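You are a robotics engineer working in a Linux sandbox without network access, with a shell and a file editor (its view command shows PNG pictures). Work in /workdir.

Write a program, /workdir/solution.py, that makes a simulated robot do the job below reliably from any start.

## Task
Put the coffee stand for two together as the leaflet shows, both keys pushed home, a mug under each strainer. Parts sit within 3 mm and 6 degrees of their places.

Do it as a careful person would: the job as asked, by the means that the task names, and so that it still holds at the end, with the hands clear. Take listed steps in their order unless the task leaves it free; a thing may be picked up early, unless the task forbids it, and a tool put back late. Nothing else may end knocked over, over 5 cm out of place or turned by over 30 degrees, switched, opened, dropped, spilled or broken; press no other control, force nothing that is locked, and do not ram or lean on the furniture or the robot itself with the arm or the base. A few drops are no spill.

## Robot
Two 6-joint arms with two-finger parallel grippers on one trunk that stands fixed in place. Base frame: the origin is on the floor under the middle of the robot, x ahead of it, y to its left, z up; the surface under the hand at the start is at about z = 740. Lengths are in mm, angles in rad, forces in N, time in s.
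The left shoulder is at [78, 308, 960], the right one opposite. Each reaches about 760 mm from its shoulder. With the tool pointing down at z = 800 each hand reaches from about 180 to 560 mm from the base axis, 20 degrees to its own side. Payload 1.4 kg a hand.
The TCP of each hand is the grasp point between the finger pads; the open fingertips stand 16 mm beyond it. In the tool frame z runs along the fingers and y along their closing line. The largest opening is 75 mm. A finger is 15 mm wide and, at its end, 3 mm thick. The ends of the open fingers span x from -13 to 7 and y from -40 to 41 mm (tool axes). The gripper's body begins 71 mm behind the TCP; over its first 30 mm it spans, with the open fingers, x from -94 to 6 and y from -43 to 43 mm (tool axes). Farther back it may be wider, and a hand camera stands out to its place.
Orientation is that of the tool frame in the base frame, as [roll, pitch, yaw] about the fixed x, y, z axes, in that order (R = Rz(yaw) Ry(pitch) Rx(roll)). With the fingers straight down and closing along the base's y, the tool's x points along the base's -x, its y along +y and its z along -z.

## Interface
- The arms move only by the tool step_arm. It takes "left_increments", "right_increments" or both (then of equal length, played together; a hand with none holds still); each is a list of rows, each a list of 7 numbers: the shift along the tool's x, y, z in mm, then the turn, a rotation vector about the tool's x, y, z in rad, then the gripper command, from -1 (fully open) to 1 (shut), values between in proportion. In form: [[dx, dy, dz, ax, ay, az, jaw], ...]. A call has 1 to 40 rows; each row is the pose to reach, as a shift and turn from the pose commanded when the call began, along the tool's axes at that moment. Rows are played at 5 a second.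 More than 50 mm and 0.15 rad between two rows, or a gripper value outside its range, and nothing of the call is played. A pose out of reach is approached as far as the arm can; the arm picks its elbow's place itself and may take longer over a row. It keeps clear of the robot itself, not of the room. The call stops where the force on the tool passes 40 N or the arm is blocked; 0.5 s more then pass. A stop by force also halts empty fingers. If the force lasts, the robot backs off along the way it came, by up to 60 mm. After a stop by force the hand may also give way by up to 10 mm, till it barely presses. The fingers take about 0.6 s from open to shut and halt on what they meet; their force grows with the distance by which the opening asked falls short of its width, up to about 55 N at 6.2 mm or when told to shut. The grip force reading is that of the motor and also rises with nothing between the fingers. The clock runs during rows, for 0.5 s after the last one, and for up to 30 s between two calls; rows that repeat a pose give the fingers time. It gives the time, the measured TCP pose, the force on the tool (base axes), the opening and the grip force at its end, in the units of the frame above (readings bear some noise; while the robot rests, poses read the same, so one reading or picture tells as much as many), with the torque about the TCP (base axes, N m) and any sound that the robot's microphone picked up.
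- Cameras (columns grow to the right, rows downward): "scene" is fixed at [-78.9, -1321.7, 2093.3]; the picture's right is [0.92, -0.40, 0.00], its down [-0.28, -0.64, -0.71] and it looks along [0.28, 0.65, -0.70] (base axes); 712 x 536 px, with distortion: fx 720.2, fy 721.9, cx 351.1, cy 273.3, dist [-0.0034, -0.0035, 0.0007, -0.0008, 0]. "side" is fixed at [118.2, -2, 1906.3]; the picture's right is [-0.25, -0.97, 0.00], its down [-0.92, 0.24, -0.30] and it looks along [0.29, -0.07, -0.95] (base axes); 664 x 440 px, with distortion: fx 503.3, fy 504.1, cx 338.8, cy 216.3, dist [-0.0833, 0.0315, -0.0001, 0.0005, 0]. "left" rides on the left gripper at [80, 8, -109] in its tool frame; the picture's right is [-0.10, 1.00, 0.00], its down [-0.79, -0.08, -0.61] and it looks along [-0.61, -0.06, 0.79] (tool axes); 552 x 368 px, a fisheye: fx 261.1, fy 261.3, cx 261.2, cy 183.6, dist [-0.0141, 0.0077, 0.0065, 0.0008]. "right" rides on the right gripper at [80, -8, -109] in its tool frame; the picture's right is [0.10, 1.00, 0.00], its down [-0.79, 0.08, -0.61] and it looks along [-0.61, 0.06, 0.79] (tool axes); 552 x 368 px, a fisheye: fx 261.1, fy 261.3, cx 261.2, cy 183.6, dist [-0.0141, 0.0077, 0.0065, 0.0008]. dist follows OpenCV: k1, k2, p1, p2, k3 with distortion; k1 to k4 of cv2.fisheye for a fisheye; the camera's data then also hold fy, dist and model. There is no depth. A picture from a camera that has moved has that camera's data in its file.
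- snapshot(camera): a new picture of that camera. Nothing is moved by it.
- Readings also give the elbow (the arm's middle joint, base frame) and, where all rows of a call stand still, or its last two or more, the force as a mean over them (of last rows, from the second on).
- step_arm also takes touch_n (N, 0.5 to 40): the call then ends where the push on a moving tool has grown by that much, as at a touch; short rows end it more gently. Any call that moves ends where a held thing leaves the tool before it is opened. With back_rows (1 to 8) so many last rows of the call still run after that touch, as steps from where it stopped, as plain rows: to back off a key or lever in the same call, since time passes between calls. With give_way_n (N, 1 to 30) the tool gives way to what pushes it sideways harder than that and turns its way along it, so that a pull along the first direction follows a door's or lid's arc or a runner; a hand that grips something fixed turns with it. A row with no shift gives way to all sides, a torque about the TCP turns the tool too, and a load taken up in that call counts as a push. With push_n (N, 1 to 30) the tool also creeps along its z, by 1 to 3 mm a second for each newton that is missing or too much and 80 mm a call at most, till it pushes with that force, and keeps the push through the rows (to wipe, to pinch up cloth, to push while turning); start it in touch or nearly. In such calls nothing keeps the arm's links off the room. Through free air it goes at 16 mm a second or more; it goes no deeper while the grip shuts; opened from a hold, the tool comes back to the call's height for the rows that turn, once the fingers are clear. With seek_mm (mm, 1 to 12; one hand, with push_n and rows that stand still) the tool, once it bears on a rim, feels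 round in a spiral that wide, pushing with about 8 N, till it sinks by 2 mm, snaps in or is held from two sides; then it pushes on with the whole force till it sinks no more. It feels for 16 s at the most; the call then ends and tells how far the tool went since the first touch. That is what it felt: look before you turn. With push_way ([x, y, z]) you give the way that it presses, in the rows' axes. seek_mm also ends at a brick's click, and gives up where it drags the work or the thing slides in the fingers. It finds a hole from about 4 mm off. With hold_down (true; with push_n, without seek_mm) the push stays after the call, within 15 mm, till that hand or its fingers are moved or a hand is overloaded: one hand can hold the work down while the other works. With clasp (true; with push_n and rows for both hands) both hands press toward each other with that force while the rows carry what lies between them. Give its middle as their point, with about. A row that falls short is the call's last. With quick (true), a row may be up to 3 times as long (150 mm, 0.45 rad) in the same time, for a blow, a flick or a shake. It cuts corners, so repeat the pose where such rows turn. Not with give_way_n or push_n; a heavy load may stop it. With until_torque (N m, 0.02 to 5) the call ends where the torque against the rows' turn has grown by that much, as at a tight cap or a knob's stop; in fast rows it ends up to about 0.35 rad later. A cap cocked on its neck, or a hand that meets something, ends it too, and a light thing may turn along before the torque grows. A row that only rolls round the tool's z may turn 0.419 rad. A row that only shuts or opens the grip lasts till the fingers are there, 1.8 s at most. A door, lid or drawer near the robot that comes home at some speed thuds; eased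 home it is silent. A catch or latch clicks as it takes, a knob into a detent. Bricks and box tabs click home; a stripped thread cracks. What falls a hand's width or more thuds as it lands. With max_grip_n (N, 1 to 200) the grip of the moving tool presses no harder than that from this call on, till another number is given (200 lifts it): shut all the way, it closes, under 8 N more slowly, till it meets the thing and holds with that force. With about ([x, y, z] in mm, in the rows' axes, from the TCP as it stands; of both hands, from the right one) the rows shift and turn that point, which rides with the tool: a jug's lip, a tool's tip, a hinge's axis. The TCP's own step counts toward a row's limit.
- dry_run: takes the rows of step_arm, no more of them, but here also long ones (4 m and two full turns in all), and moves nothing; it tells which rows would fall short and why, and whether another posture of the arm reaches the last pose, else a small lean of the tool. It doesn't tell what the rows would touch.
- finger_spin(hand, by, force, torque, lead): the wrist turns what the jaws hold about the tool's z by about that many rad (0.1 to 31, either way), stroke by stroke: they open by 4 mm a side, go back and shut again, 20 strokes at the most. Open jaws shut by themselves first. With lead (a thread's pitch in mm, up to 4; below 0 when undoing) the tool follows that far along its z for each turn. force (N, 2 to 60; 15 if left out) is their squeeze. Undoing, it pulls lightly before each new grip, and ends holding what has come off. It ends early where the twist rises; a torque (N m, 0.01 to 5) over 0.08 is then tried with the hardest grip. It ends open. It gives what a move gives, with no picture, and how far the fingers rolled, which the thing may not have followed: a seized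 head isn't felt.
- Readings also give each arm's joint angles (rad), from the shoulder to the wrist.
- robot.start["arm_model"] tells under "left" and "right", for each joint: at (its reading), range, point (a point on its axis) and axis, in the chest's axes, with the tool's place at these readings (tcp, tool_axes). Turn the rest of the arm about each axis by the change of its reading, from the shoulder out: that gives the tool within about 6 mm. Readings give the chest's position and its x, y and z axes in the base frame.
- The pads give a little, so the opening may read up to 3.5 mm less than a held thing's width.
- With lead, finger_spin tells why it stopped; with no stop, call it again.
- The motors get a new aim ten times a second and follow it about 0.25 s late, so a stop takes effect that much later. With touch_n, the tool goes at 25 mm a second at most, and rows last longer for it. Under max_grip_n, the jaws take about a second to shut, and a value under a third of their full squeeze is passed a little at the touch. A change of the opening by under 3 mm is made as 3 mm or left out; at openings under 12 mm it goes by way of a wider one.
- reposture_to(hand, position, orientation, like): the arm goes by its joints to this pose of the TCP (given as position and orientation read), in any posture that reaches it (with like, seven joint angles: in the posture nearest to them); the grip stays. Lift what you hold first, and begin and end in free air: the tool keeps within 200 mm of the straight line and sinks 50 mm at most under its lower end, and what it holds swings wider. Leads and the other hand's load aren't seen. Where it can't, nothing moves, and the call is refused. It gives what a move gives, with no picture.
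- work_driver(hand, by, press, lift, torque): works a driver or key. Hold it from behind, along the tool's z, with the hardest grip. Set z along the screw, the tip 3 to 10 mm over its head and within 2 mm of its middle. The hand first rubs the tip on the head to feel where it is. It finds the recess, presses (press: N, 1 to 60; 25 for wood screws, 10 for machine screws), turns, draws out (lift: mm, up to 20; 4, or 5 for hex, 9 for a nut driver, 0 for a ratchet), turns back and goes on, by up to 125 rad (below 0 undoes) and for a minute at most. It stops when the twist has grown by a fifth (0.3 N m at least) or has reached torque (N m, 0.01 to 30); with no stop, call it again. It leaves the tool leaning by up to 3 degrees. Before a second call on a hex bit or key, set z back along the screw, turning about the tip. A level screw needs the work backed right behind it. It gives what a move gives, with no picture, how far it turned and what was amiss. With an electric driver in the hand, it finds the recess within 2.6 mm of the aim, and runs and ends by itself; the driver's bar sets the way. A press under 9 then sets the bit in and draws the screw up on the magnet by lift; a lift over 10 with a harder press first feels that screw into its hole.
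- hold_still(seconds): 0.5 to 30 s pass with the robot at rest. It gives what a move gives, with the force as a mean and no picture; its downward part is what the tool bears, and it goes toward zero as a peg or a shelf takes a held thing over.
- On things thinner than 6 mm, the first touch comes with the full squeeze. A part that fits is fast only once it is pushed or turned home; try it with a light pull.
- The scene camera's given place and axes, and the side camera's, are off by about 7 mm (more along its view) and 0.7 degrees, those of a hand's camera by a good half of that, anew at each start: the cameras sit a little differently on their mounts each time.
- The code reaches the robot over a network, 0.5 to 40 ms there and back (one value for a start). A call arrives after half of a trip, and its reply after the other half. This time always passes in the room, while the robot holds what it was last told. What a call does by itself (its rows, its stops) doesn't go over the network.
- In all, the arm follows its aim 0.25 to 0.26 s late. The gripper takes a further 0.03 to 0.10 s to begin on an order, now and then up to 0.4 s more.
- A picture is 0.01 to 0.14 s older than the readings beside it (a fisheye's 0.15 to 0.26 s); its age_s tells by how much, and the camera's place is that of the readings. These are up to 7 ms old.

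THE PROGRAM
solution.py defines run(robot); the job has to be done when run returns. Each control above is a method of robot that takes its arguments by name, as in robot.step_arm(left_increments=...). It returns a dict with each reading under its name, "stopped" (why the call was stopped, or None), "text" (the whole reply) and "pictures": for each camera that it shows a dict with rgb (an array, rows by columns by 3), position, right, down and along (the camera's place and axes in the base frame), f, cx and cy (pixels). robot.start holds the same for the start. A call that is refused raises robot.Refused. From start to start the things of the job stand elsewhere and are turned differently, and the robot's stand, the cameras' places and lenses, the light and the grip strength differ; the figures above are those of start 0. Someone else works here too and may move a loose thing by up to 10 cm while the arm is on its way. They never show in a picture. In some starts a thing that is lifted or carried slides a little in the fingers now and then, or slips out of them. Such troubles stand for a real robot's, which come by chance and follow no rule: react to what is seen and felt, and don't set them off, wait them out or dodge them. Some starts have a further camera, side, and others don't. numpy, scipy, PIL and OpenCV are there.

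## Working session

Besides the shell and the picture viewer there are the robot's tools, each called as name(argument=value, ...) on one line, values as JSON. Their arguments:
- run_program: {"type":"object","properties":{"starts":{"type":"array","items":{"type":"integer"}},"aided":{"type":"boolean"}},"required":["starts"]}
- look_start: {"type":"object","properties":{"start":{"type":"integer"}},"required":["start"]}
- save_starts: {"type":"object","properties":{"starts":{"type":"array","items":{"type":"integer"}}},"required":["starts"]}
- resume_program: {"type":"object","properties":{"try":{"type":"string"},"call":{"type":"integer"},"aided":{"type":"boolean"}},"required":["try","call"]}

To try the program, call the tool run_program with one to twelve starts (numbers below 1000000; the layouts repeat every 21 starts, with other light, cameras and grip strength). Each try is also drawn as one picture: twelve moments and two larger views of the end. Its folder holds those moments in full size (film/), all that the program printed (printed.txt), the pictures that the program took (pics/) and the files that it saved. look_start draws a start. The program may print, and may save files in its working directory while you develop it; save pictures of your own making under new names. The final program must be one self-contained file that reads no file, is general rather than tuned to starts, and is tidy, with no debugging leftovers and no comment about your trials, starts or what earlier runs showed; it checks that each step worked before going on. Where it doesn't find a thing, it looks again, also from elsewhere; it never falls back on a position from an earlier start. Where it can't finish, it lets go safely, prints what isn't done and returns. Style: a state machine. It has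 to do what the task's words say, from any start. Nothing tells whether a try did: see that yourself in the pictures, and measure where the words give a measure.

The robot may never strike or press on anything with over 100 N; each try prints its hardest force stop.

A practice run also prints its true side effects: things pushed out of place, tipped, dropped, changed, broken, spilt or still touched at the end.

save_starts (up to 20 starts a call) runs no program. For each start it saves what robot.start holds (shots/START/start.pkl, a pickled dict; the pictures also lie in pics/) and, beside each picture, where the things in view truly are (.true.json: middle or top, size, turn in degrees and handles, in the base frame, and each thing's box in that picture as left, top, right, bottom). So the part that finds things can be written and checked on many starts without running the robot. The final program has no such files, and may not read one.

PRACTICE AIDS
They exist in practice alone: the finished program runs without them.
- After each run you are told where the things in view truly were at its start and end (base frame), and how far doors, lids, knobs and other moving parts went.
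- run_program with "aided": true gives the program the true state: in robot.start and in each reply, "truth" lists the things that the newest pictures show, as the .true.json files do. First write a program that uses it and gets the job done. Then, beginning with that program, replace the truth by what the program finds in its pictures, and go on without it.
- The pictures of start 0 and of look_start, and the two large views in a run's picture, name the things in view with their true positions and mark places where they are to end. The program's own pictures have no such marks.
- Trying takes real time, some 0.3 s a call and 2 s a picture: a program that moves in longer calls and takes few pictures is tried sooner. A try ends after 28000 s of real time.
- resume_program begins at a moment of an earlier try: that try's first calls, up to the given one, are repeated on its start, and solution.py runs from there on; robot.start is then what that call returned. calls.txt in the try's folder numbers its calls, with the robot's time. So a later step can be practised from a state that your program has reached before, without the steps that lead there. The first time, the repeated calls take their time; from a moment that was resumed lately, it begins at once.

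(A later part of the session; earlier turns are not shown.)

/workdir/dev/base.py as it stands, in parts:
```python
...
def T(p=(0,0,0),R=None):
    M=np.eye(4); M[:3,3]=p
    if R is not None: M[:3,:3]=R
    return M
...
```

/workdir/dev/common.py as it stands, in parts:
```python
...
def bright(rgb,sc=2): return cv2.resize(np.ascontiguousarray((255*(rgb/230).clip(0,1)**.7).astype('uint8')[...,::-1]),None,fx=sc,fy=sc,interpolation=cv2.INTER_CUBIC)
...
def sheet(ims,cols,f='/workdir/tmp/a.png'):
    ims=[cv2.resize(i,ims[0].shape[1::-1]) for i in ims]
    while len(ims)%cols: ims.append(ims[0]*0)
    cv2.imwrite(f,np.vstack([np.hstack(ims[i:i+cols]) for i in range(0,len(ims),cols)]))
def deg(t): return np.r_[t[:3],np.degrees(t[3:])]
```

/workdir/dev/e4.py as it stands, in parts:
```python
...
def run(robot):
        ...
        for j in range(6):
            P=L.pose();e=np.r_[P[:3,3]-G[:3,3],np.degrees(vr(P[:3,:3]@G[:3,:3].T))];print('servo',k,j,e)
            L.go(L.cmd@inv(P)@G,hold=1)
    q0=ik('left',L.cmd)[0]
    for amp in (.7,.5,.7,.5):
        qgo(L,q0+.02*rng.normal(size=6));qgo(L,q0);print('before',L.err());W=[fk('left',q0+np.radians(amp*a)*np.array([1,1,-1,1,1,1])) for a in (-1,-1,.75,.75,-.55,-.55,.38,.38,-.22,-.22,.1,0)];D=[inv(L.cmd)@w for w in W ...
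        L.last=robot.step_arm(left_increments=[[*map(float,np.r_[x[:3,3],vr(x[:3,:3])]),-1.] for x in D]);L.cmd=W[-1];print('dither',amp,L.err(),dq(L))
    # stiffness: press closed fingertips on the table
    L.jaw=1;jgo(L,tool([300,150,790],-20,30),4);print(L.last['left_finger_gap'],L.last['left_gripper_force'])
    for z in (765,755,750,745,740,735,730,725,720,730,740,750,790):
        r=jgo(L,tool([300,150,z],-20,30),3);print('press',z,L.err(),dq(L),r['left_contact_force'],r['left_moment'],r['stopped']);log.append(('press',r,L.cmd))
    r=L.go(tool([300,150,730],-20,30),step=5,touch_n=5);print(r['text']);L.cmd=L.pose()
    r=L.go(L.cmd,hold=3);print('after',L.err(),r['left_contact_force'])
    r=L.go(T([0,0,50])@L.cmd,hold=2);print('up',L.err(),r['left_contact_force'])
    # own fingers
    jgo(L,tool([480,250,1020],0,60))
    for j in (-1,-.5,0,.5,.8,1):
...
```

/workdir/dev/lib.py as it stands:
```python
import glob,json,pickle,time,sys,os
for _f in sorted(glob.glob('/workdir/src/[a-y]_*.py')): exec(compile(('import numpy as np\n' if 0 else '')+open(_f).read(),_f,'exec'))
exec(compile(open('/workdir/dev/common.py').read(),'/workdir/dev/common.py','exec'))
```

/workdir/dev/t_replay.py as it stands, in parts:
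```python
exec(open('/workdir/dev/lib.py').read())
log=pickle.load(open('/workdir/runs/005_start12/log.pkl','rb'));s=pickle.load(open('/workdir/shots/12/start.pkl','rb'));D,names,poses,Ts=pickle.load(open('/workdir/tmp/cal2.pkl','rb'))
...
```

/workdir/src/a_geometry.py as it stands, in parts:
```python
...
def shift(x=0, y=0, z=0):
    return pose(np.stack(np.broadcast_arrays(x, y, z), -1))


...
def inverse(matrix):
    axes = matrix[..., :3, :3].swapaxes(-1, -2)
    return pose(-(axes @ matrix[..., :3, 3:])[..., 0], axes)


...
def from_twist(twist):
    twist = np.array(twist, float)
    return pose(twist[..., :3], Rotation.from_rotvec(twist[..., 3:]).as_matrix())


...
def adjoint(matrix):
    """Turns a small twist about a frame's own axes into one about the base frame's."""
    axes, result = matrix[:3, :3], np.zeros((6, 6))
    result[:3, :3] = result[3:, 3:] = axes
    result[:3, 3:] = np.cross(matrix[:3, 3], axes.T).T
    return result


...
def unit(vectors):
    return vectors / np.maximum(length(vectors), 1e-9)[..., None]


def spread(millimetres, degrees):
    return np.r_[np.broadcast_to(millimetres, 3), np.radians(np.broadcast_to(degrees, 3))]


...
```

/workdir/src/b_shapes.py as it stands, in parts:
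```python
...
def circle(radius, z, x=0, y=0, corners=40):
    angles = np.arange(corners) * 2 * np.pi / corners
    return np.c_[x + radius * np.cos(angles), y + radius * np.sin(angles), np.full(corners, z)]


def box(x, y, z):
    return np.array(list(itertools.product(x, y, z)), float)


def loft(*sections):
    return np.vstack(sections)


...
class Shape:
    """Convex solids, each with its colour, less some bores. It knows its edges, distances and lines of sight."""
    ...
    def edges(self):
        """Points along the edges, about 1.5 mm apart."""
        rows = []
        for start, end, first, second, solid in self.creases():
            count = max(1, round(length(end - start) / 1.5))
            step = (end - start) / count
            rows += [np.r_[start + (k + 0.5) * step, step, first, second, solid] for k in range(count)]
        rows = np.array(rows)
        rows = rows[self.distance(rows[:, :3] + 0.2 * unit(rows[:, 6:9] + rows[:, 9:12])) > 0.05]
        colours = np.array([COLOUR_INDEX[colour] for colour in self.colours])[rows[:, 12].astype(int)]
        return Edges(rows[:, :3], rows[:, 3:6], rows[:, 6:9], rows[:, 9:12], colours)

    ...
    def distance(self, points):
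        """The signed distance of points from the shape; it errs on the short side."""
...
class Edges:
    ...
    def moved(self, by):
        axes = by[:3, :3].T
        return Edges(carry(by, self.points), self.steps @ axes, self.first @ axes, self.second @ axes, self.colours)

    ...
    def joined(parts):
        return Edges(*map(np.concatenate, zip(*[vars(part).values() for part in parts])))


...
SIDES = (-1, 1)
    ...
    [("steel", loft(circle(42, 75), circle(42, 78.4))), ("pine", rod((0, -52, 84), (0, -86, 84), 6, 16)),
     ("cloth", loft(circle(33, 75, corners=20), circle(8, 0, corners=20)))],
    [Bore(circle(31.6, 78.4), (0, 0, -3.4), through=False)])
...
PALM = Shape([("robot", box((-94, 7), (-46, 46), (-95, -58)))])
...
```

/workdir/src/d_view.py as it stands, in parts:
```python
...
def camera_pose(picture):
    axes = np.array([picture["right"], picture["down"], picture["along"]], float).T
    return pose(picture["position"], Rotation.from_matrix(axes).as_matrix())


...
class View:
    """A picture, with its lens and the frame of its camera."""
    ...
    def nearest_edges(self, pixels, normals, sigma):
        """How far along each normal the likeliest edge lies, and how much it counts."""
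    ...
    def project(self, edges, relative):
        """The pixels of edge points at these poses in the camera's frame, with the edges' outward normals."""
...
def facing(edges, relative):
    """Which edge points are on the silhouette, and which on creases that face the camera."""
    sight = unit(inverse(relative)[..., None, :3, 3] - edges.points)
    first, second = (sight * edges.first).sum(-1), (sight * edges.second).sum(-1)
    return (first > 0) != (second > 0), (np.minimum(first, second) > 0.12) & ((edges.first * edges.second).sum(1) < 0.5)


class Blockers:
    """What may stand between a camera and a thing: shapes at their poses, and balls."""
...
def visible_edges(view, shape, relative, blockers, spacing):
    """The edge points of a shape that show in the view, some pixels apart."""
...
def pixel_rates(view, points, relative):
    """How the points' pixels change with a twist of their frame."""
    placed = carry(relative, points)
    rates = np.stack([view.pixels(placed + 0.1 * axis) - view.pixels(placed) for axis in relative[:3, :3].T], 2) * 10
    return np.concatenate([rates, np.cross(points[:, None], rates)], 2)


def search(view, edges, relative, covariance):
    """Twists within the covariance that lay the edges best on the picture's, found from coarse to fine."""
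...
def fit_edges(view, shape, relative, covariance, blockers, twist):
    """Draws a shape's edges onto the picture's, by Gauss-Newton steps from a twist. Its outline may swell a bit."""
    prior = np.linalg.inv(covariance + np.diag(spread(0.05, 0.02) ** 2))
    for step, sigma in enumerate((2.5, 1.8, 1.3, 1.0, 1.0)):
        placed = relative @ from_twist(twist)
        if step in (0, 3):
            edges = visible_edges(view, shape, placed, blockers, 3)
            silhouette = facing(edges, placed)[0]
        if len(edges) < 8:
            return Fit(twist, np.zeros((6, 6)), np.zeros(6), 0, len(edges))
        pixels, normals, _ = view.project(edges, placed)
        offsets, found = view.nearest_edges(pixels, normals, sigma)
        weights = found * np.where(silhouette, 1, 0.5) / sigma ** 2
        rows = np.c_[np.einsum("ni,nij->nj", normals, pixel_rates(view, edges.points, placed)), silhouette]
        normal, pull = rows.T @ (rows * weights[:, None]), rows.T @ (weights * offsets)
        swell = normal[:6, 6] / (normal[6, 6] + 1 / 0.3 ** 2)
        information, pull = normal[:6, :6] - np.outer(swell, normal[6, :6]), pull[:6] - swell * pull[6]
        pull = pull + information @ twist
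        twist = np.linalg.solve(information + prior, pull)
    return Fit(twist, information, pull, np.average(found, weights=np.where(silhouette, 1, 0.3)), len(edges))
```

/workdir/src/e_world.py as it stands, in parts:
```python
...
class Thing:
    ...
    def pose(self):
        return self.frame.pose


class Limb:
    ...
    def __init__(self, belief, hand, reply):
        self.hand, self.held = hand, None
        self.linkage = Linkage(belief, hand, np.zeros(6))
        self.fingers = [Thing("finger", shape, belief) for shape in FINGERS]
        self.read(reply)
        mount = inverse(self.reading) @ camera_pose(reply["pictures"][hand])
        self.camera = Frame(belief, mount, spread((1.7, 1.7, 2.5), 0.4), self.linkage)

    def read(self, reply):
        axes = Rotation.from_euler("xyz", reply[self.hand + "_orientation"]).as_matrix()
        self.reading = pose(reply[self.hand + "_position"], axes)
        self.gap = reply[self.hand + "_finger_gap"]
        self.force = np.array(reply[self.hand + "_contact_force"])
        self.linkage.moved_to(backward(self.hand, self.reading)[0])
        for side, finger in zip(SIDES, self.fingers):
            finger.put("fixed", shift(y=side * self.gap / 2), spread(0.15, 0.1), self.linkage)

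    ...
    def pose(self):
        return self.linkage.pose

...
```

View /workdir/tmp/a.png

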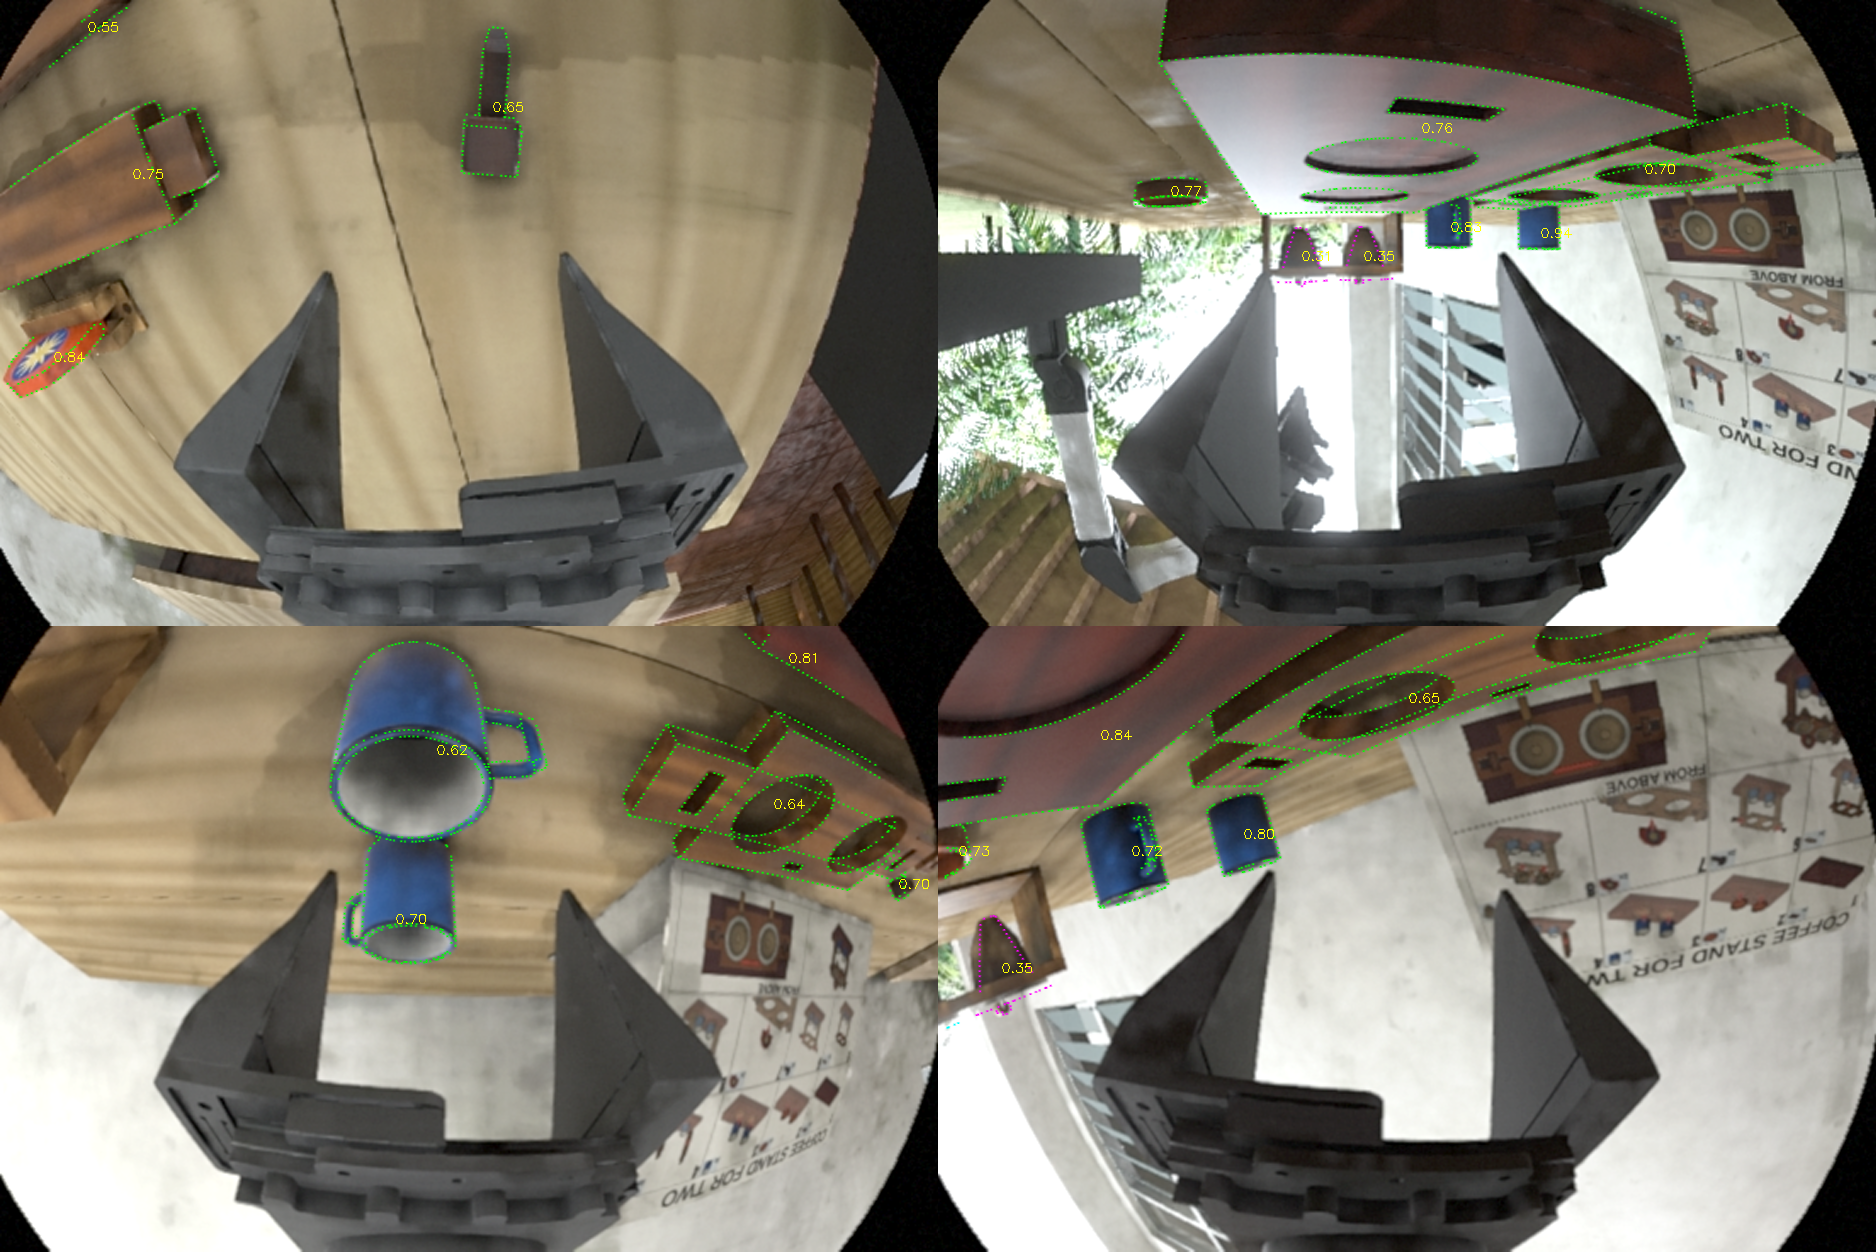

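```bash
cd /workdir && python3 - <<'E'
s=open('src/b_shapes.py').read()
s=s.replace('''        rows = rows[self.distance(rows[:, :3] + 0.2 * unit(rows[:, 6:9] + rows[:, 9:12])) > 0.05]
''','''        for a, b in ((0.3, -0.15), (-0.15, 0.3)):
            rows = rows[self.distance(rows[:, :3] + a * rows[:, 6:9] + b * rows[:, 9:12]) > 0.05]
''')
s=s.replace('''loft(circle(33, 75, corners=20), circle(8, 0, corners=20))''','''loft(*[circle(r, z, corners=20) for r, z in ((33, 75), (28, 45), (19, 18), (7, 0))])''')
open('src/b_shapes.py','w').write(s)
E
cat > dev/t_finger.py <<'E'
exec(open('/workdir/dev/lib.py').read())
def rd(r,h): return pose(r[h+'_position'],Rotation.from_euler('xyz',r[h+'_orientation']).as_matrix())
data=[]
for i in range(20):
    s=pickle.load(open(f'/workdir/shots/{i}/start.pkl','rb'))
    for h in HANDS: data.append(((i,h),s['pictures'][h],inverse(rd(s,h))@camera_pose(s['pictures'][h]),s[h+'_finger_gap']))
for n,r,p in pickle.load(open('/workdir/runs/007_start12/log.pkl','rb'))[:0]: pass
for l in pickle.load(open('/workdir/runs/007_start12/log.pkl','rb')):
    if l[0]=='own' and l[1]['left_finger_gap']>10: data.append(((12,'left'),l[2],inverse(rd(l[1],'left'))@camera_pose(l[2]),l[1]['left_finger_gap']))
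F=np.array([[16,-4,4,2.5],[9,-10,6,3.6],[0,-19,6.5,5],[-20,-36,7,10],[-38,-58,7,16],[-48,-72,7,21],[-58,-90,7,24]],float);F0=F.copy()
def mk(F): return [Shape([("robot", loft(*[box((a, b), (0, side * thick), [z]) for z, a, b, thick in F[k:k + 2]])) for k in range(len(F) - 1)]) for side in SIDES]
keys=sorted({d[0] for d in data});mount={k:np.zeros(6) for k in keys};views=[View(d[1],None) for d in data];ND=F.size
class Fr: pass
for it,sig in enumerate((4,4,3,3,2,2,1.5,1.5,1,1,1)):
    S=mk(F);N=ND+6*len(keys);H=np.zeros((N,N));g=np.zeros(N);res=[];ims=[]
    for (k,p,M,gap),v in zip(data,views):
        v.frame=Fr();v.frame.pose=M@from_twist(mount[k]);im=bright(v.rgb,3)
        for side,sh in zip(SIDES,S):
            P=shift(y=side*gap/2);rel=inverse(v.frame.pose)@P
            e=visible_edges(v,sh,rel,Blockers([(PALM,pose())],np.zeros((0,4))),2);e=e[e.points[:,2]>-56]
            u,n,_=v.project(e,rel);off,w=v.nearest_edges(u,n,sig);sil=facing(e,rel)[0];w=w*np.where(sil,1,.5)
            R=np.einsum('ni,nij->nj',n,pixel_rates(v,e.points,rel));J=np.zeros((len(e),N));j=ND+6*keys.index(k);J[:,j:j+6]=-R@adjoint(inverse(rel))
            z=e.points[:,2];B=np.array([np.interp(-z,-F[:,0],np.eye(len(F))[m]) for m in range(len(F))]).T;lo,hi,th=(B@F[:,1:]).T
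            a=(e.points[:,0]-lo)/(hi-lo);b=e.points[:,1]/th
            D=np.stack([R[:,2:3]*B*(np.arange(len(F))==0),R[:,0:1]*B*(1-a)[:,None],R[:,0:1]*B*a[:,None],R[:,1:2]*B*b[:,None]],2);J[:,:ND]=D.reshape(len(e),-1)
            H+=J.T@(J*w[:,None]);g+=J.T@(w*off);res.append(np.c_[off,w])
            for a in u: cv2.circle(im,tuple(np.round(((a+.5)*3-.5)*16).astype(int)),9,(0,255,0),-1,cv2.LINE_AA,4)
        ims.append(im[380:950,250:1350])
    pr=np.r_[np.tile([100,.3,1,1],len(F)),np.tile(spread((1.7,1.7,2.5),.4)**-2,len(keys))];x=np.r_[(F-F0).ravel(),np.concatenate([mount[k] for k in keys])]
    d=np.linalg.solve(H+np.diag(pr),g-pr*x);F+=d[:ND].reshape(F.shape)
    for j,k in enumerate(keys): mount[k]+=d[ND+6*j:][:6]
    r=np.vstack(res);print(it,np.sqrt(np.average(r[:,0]**2,weights=r[:,1])),r[:,1].mean())
print(F);m=np.array([deg(mount[k]) for k in keys]);print(m.mean(0),m.std(0));print(deg(mount[12,'left']),deg(mount[12,'right']))
sheet([ims[i] for i in (0,5,10,40,42,43)],2)
E
python3 dev/t_finger.py
```

```text
0 2.651472964230062 0.47459710173140035
1 1.829143624617256 0.5743044238810544
2 1.1612004366970534 0.5919744767493192
3 1.0023321680071862 0.6156173932129325
4 0.6992887784810691 0.6036928210753064
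5 0.6648017440158843 0.6133000959670644
6 0.5397163311923048 0.6039672782331393
7 0.5285916576632752 0.6053581881581073
8 0.42998802847229345 0.5721035473302898
9 0.42124429546573616 0.5746495734748029
10 0.41492854385934863 0.5760279566640676
[[ 15.99  -5.43   5.09   2.74]
 [  9.   -12.08   5.3    4.06]
 [  0.   -19.5    5.19   5.32]
 [-20.   -31.81   7.72   8.22]
 [-38.   -46.52   9.2   14.45]
 [-48.   -72.    10.33  17.2 ]
 [-58.   -90.    11.31  19.81]]
[-0.31  0.92  0.96 -0.03  0.11  0.11] [1.58 2.07 4.49 0.44 0.37 0.41]
[-2.97  0.68  4.05  0.39  0.77 -0.08] [-2.    1.35  3.17 -0.45 -0.49  0.24]
```

View /workdir/tmp/a.png

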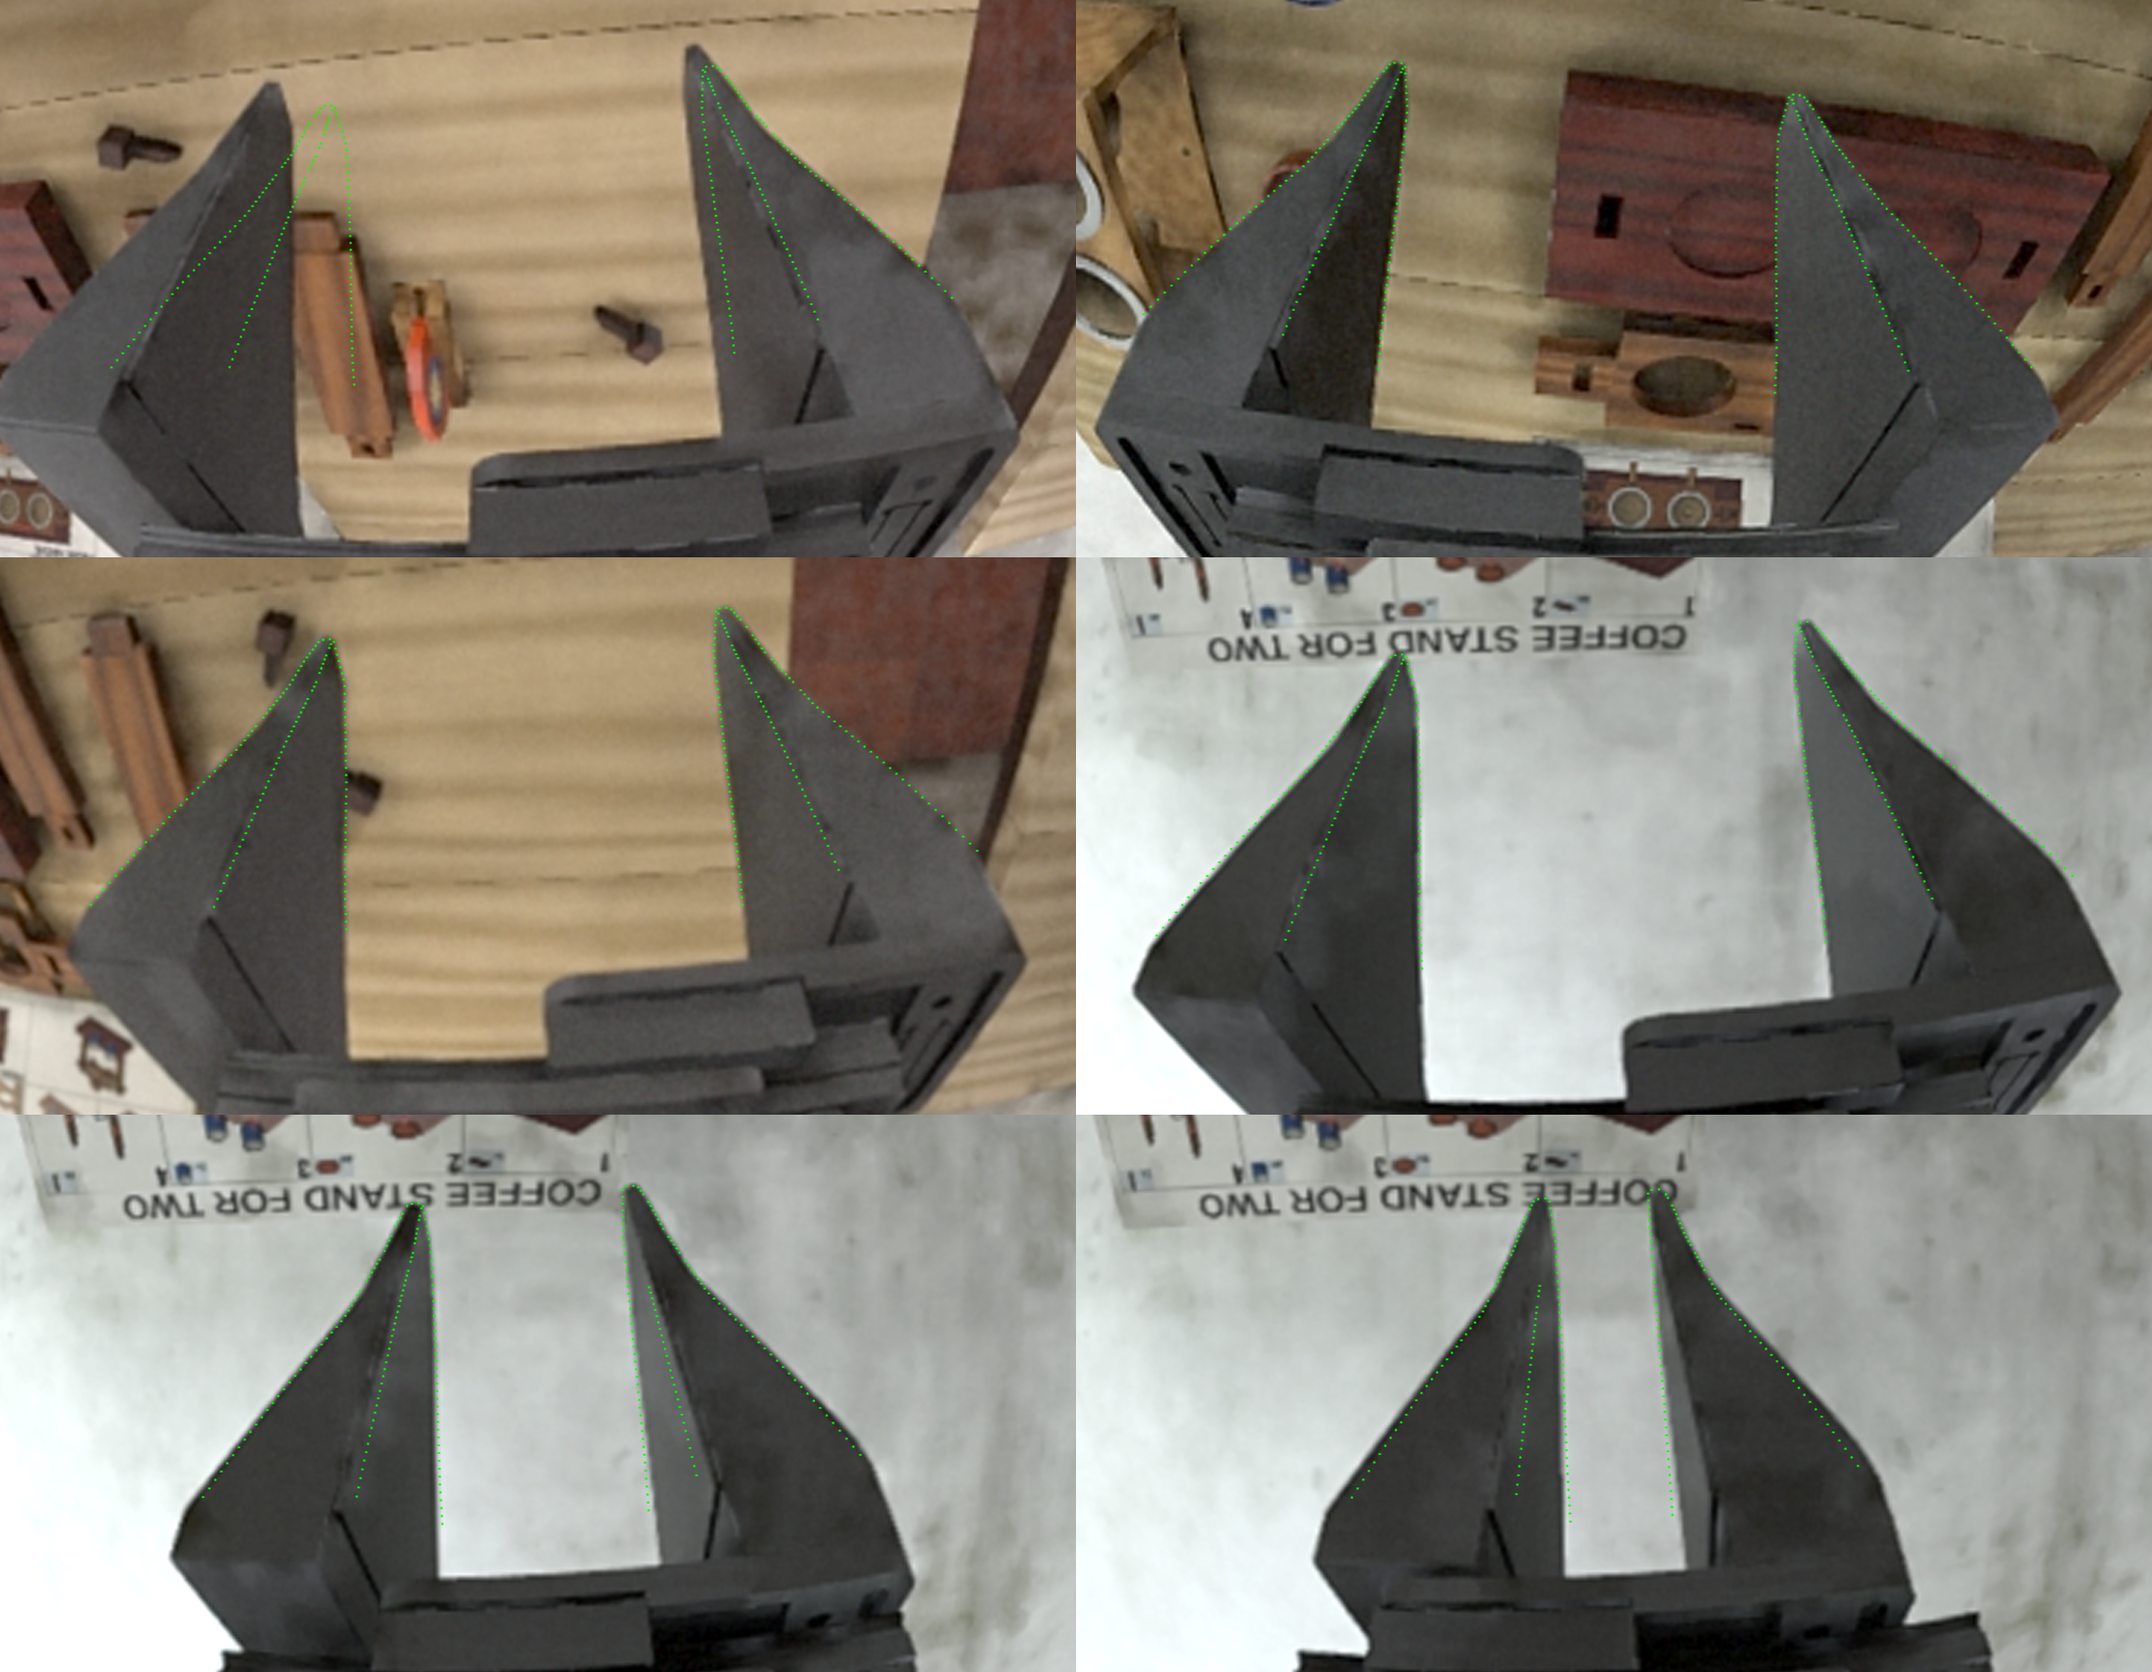

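```bash
cd /workdir && python3 - <<'E'
s=open('dev/t_finger.py').read()
s=s.replace("F=np.array([[16,-4,4,2.5],[9,-10,6,3.6],[0,-19,6.5,5],[-20,-36,7,10],[-38,-58,7,16],[-48,-72,7,21],[-58,-90,7,24]],float)","F=np.array([[16,-5.5,5.5,0,2.7],[9,-12,6,0,4],[0,-19.5,6,0,5.3],[-18,-33,6.5,0,8.2],[-38,-52,7,0,15],[-50,-70,7,0,20],[-62,-90,7,0,23]],float)")
s=s.replace("(0, side * thick), [z]) for z, a, b, thick in","(side*c, side * thick), [z]) for z, a, b, c, thick in")
s=s.replace("lo,hi,th=(B@F[:,1:]).T","lo,hi,inn,th=(B@F[:,1:]).T").replace("b=e.points[:,1]/th","b=(side*e.points[:,1]-inn)/(th-inn)")
s=s.replace("R[:,1:2]*B*b[:,None]],2)","side*R[:,1:2]*B*(1-b)[:,None],side*R[:,1:2]*B*b[:,None]],2)").replace("np.tile([100,.3,1,1],len(F))","np.tile([100,.3,10,1,1],len(F))").replace("(1.7,1.7,2.5)","(2,2,4)")
s=s.replace("e.points[:,2]>-56","e.points[:,2]>-52").replace("[(PALM,pose())]","[(PALM,shift(z=-4))]")
s=s.replace("        v.frame=Fr();v.frame.pose=M@from_twist(mount[k]);","""        v.frame=Fr()
        if it in(0,3) and gap>70:
            v.frame.pose=M;e=Edges.joined([visible_edges(v,sh,inverse(M)@shift(y=sd*gap/2),Blockers([(PALM,pose())],np.zeros((0,4))),3).moved(inverse(M)@shift(y=sd*gap/2)) for sd,sh in zip(SIDES,S)])
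            mount[k]=-search(v,e,pose(),np.diag(spread((2.5,2.5,5),.4)**2))[0]
        v.frame.pose=M@from_twist(mount[k]);""").replace("(4,4,3,3,2,2,1.5,1.5,1,1,1)","(3,3,3,2,2,2,1.5,1.5,1,1,1,1)")
s=s.replace("m.std(0));","m.std(0),np.sort([x[:,1].mean() for x in res])[:8]);")
open('dev/t_finger.py','w').write(s)
E
python3 dev/t_finger.py; python3 -c "
import cv2;i=cv2.imread('/workdir/tmp/a.png');cv2.imwrite('/workdir/tmp/a.png',cv2.resize(i,None,fx=.65,fy=.65,interpolation=cv2.INTER_AREA))"
```

```text
0 1.2252032786751448 0.6574081809790664
1 0.51200256610439 0.711087242992989
2 0.45929511089611963 0.7160819474665541
3 0.787846900775149 0.6651491311884572
4 0.41314910883970624 0.7060951636207528
5 0.3983267364629196 0.7072296564039877
6 0.36784823846577236 0.6972079606597277
7 0.36079647864087105 0.6982005967035944
8 0.3189625501798791 0.6773112274026916
9 0.31753056605377505 0.6763978069975156
10 0.3173409959620333 0.6763734992914293
11 0.3166784571261357 0.6763132057742842
[[ 15.9   -5.05   5.47   0.58   3.31]
 [  9.    -9.5    6.26   0.13   4.18]
 [  0.   -18.82   5.87   0.47   5.7 ]
 [-18.   -32.76   7.04   1.06   9.13]
 [-38.   -50.62   6.89   2.28  18.03]
 [-50.   -70.     7.     3.05  22.74]
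 [-62.   -90.     7.11   0.76  23.82]]
[-0.44  0.98  0.04 -0.09  0.18  0.11] [2.39 1.85 4.16 0.23 0.22 0.19] [0.52 0.56 0.58 0.58 0.59 0.59 0.59 0.6 ]
[-2.55 -0.15  1.44  0.08  0.57 -0.15] [-2.99  1.62  0.73 -0.34 -0.11  0.33]
```

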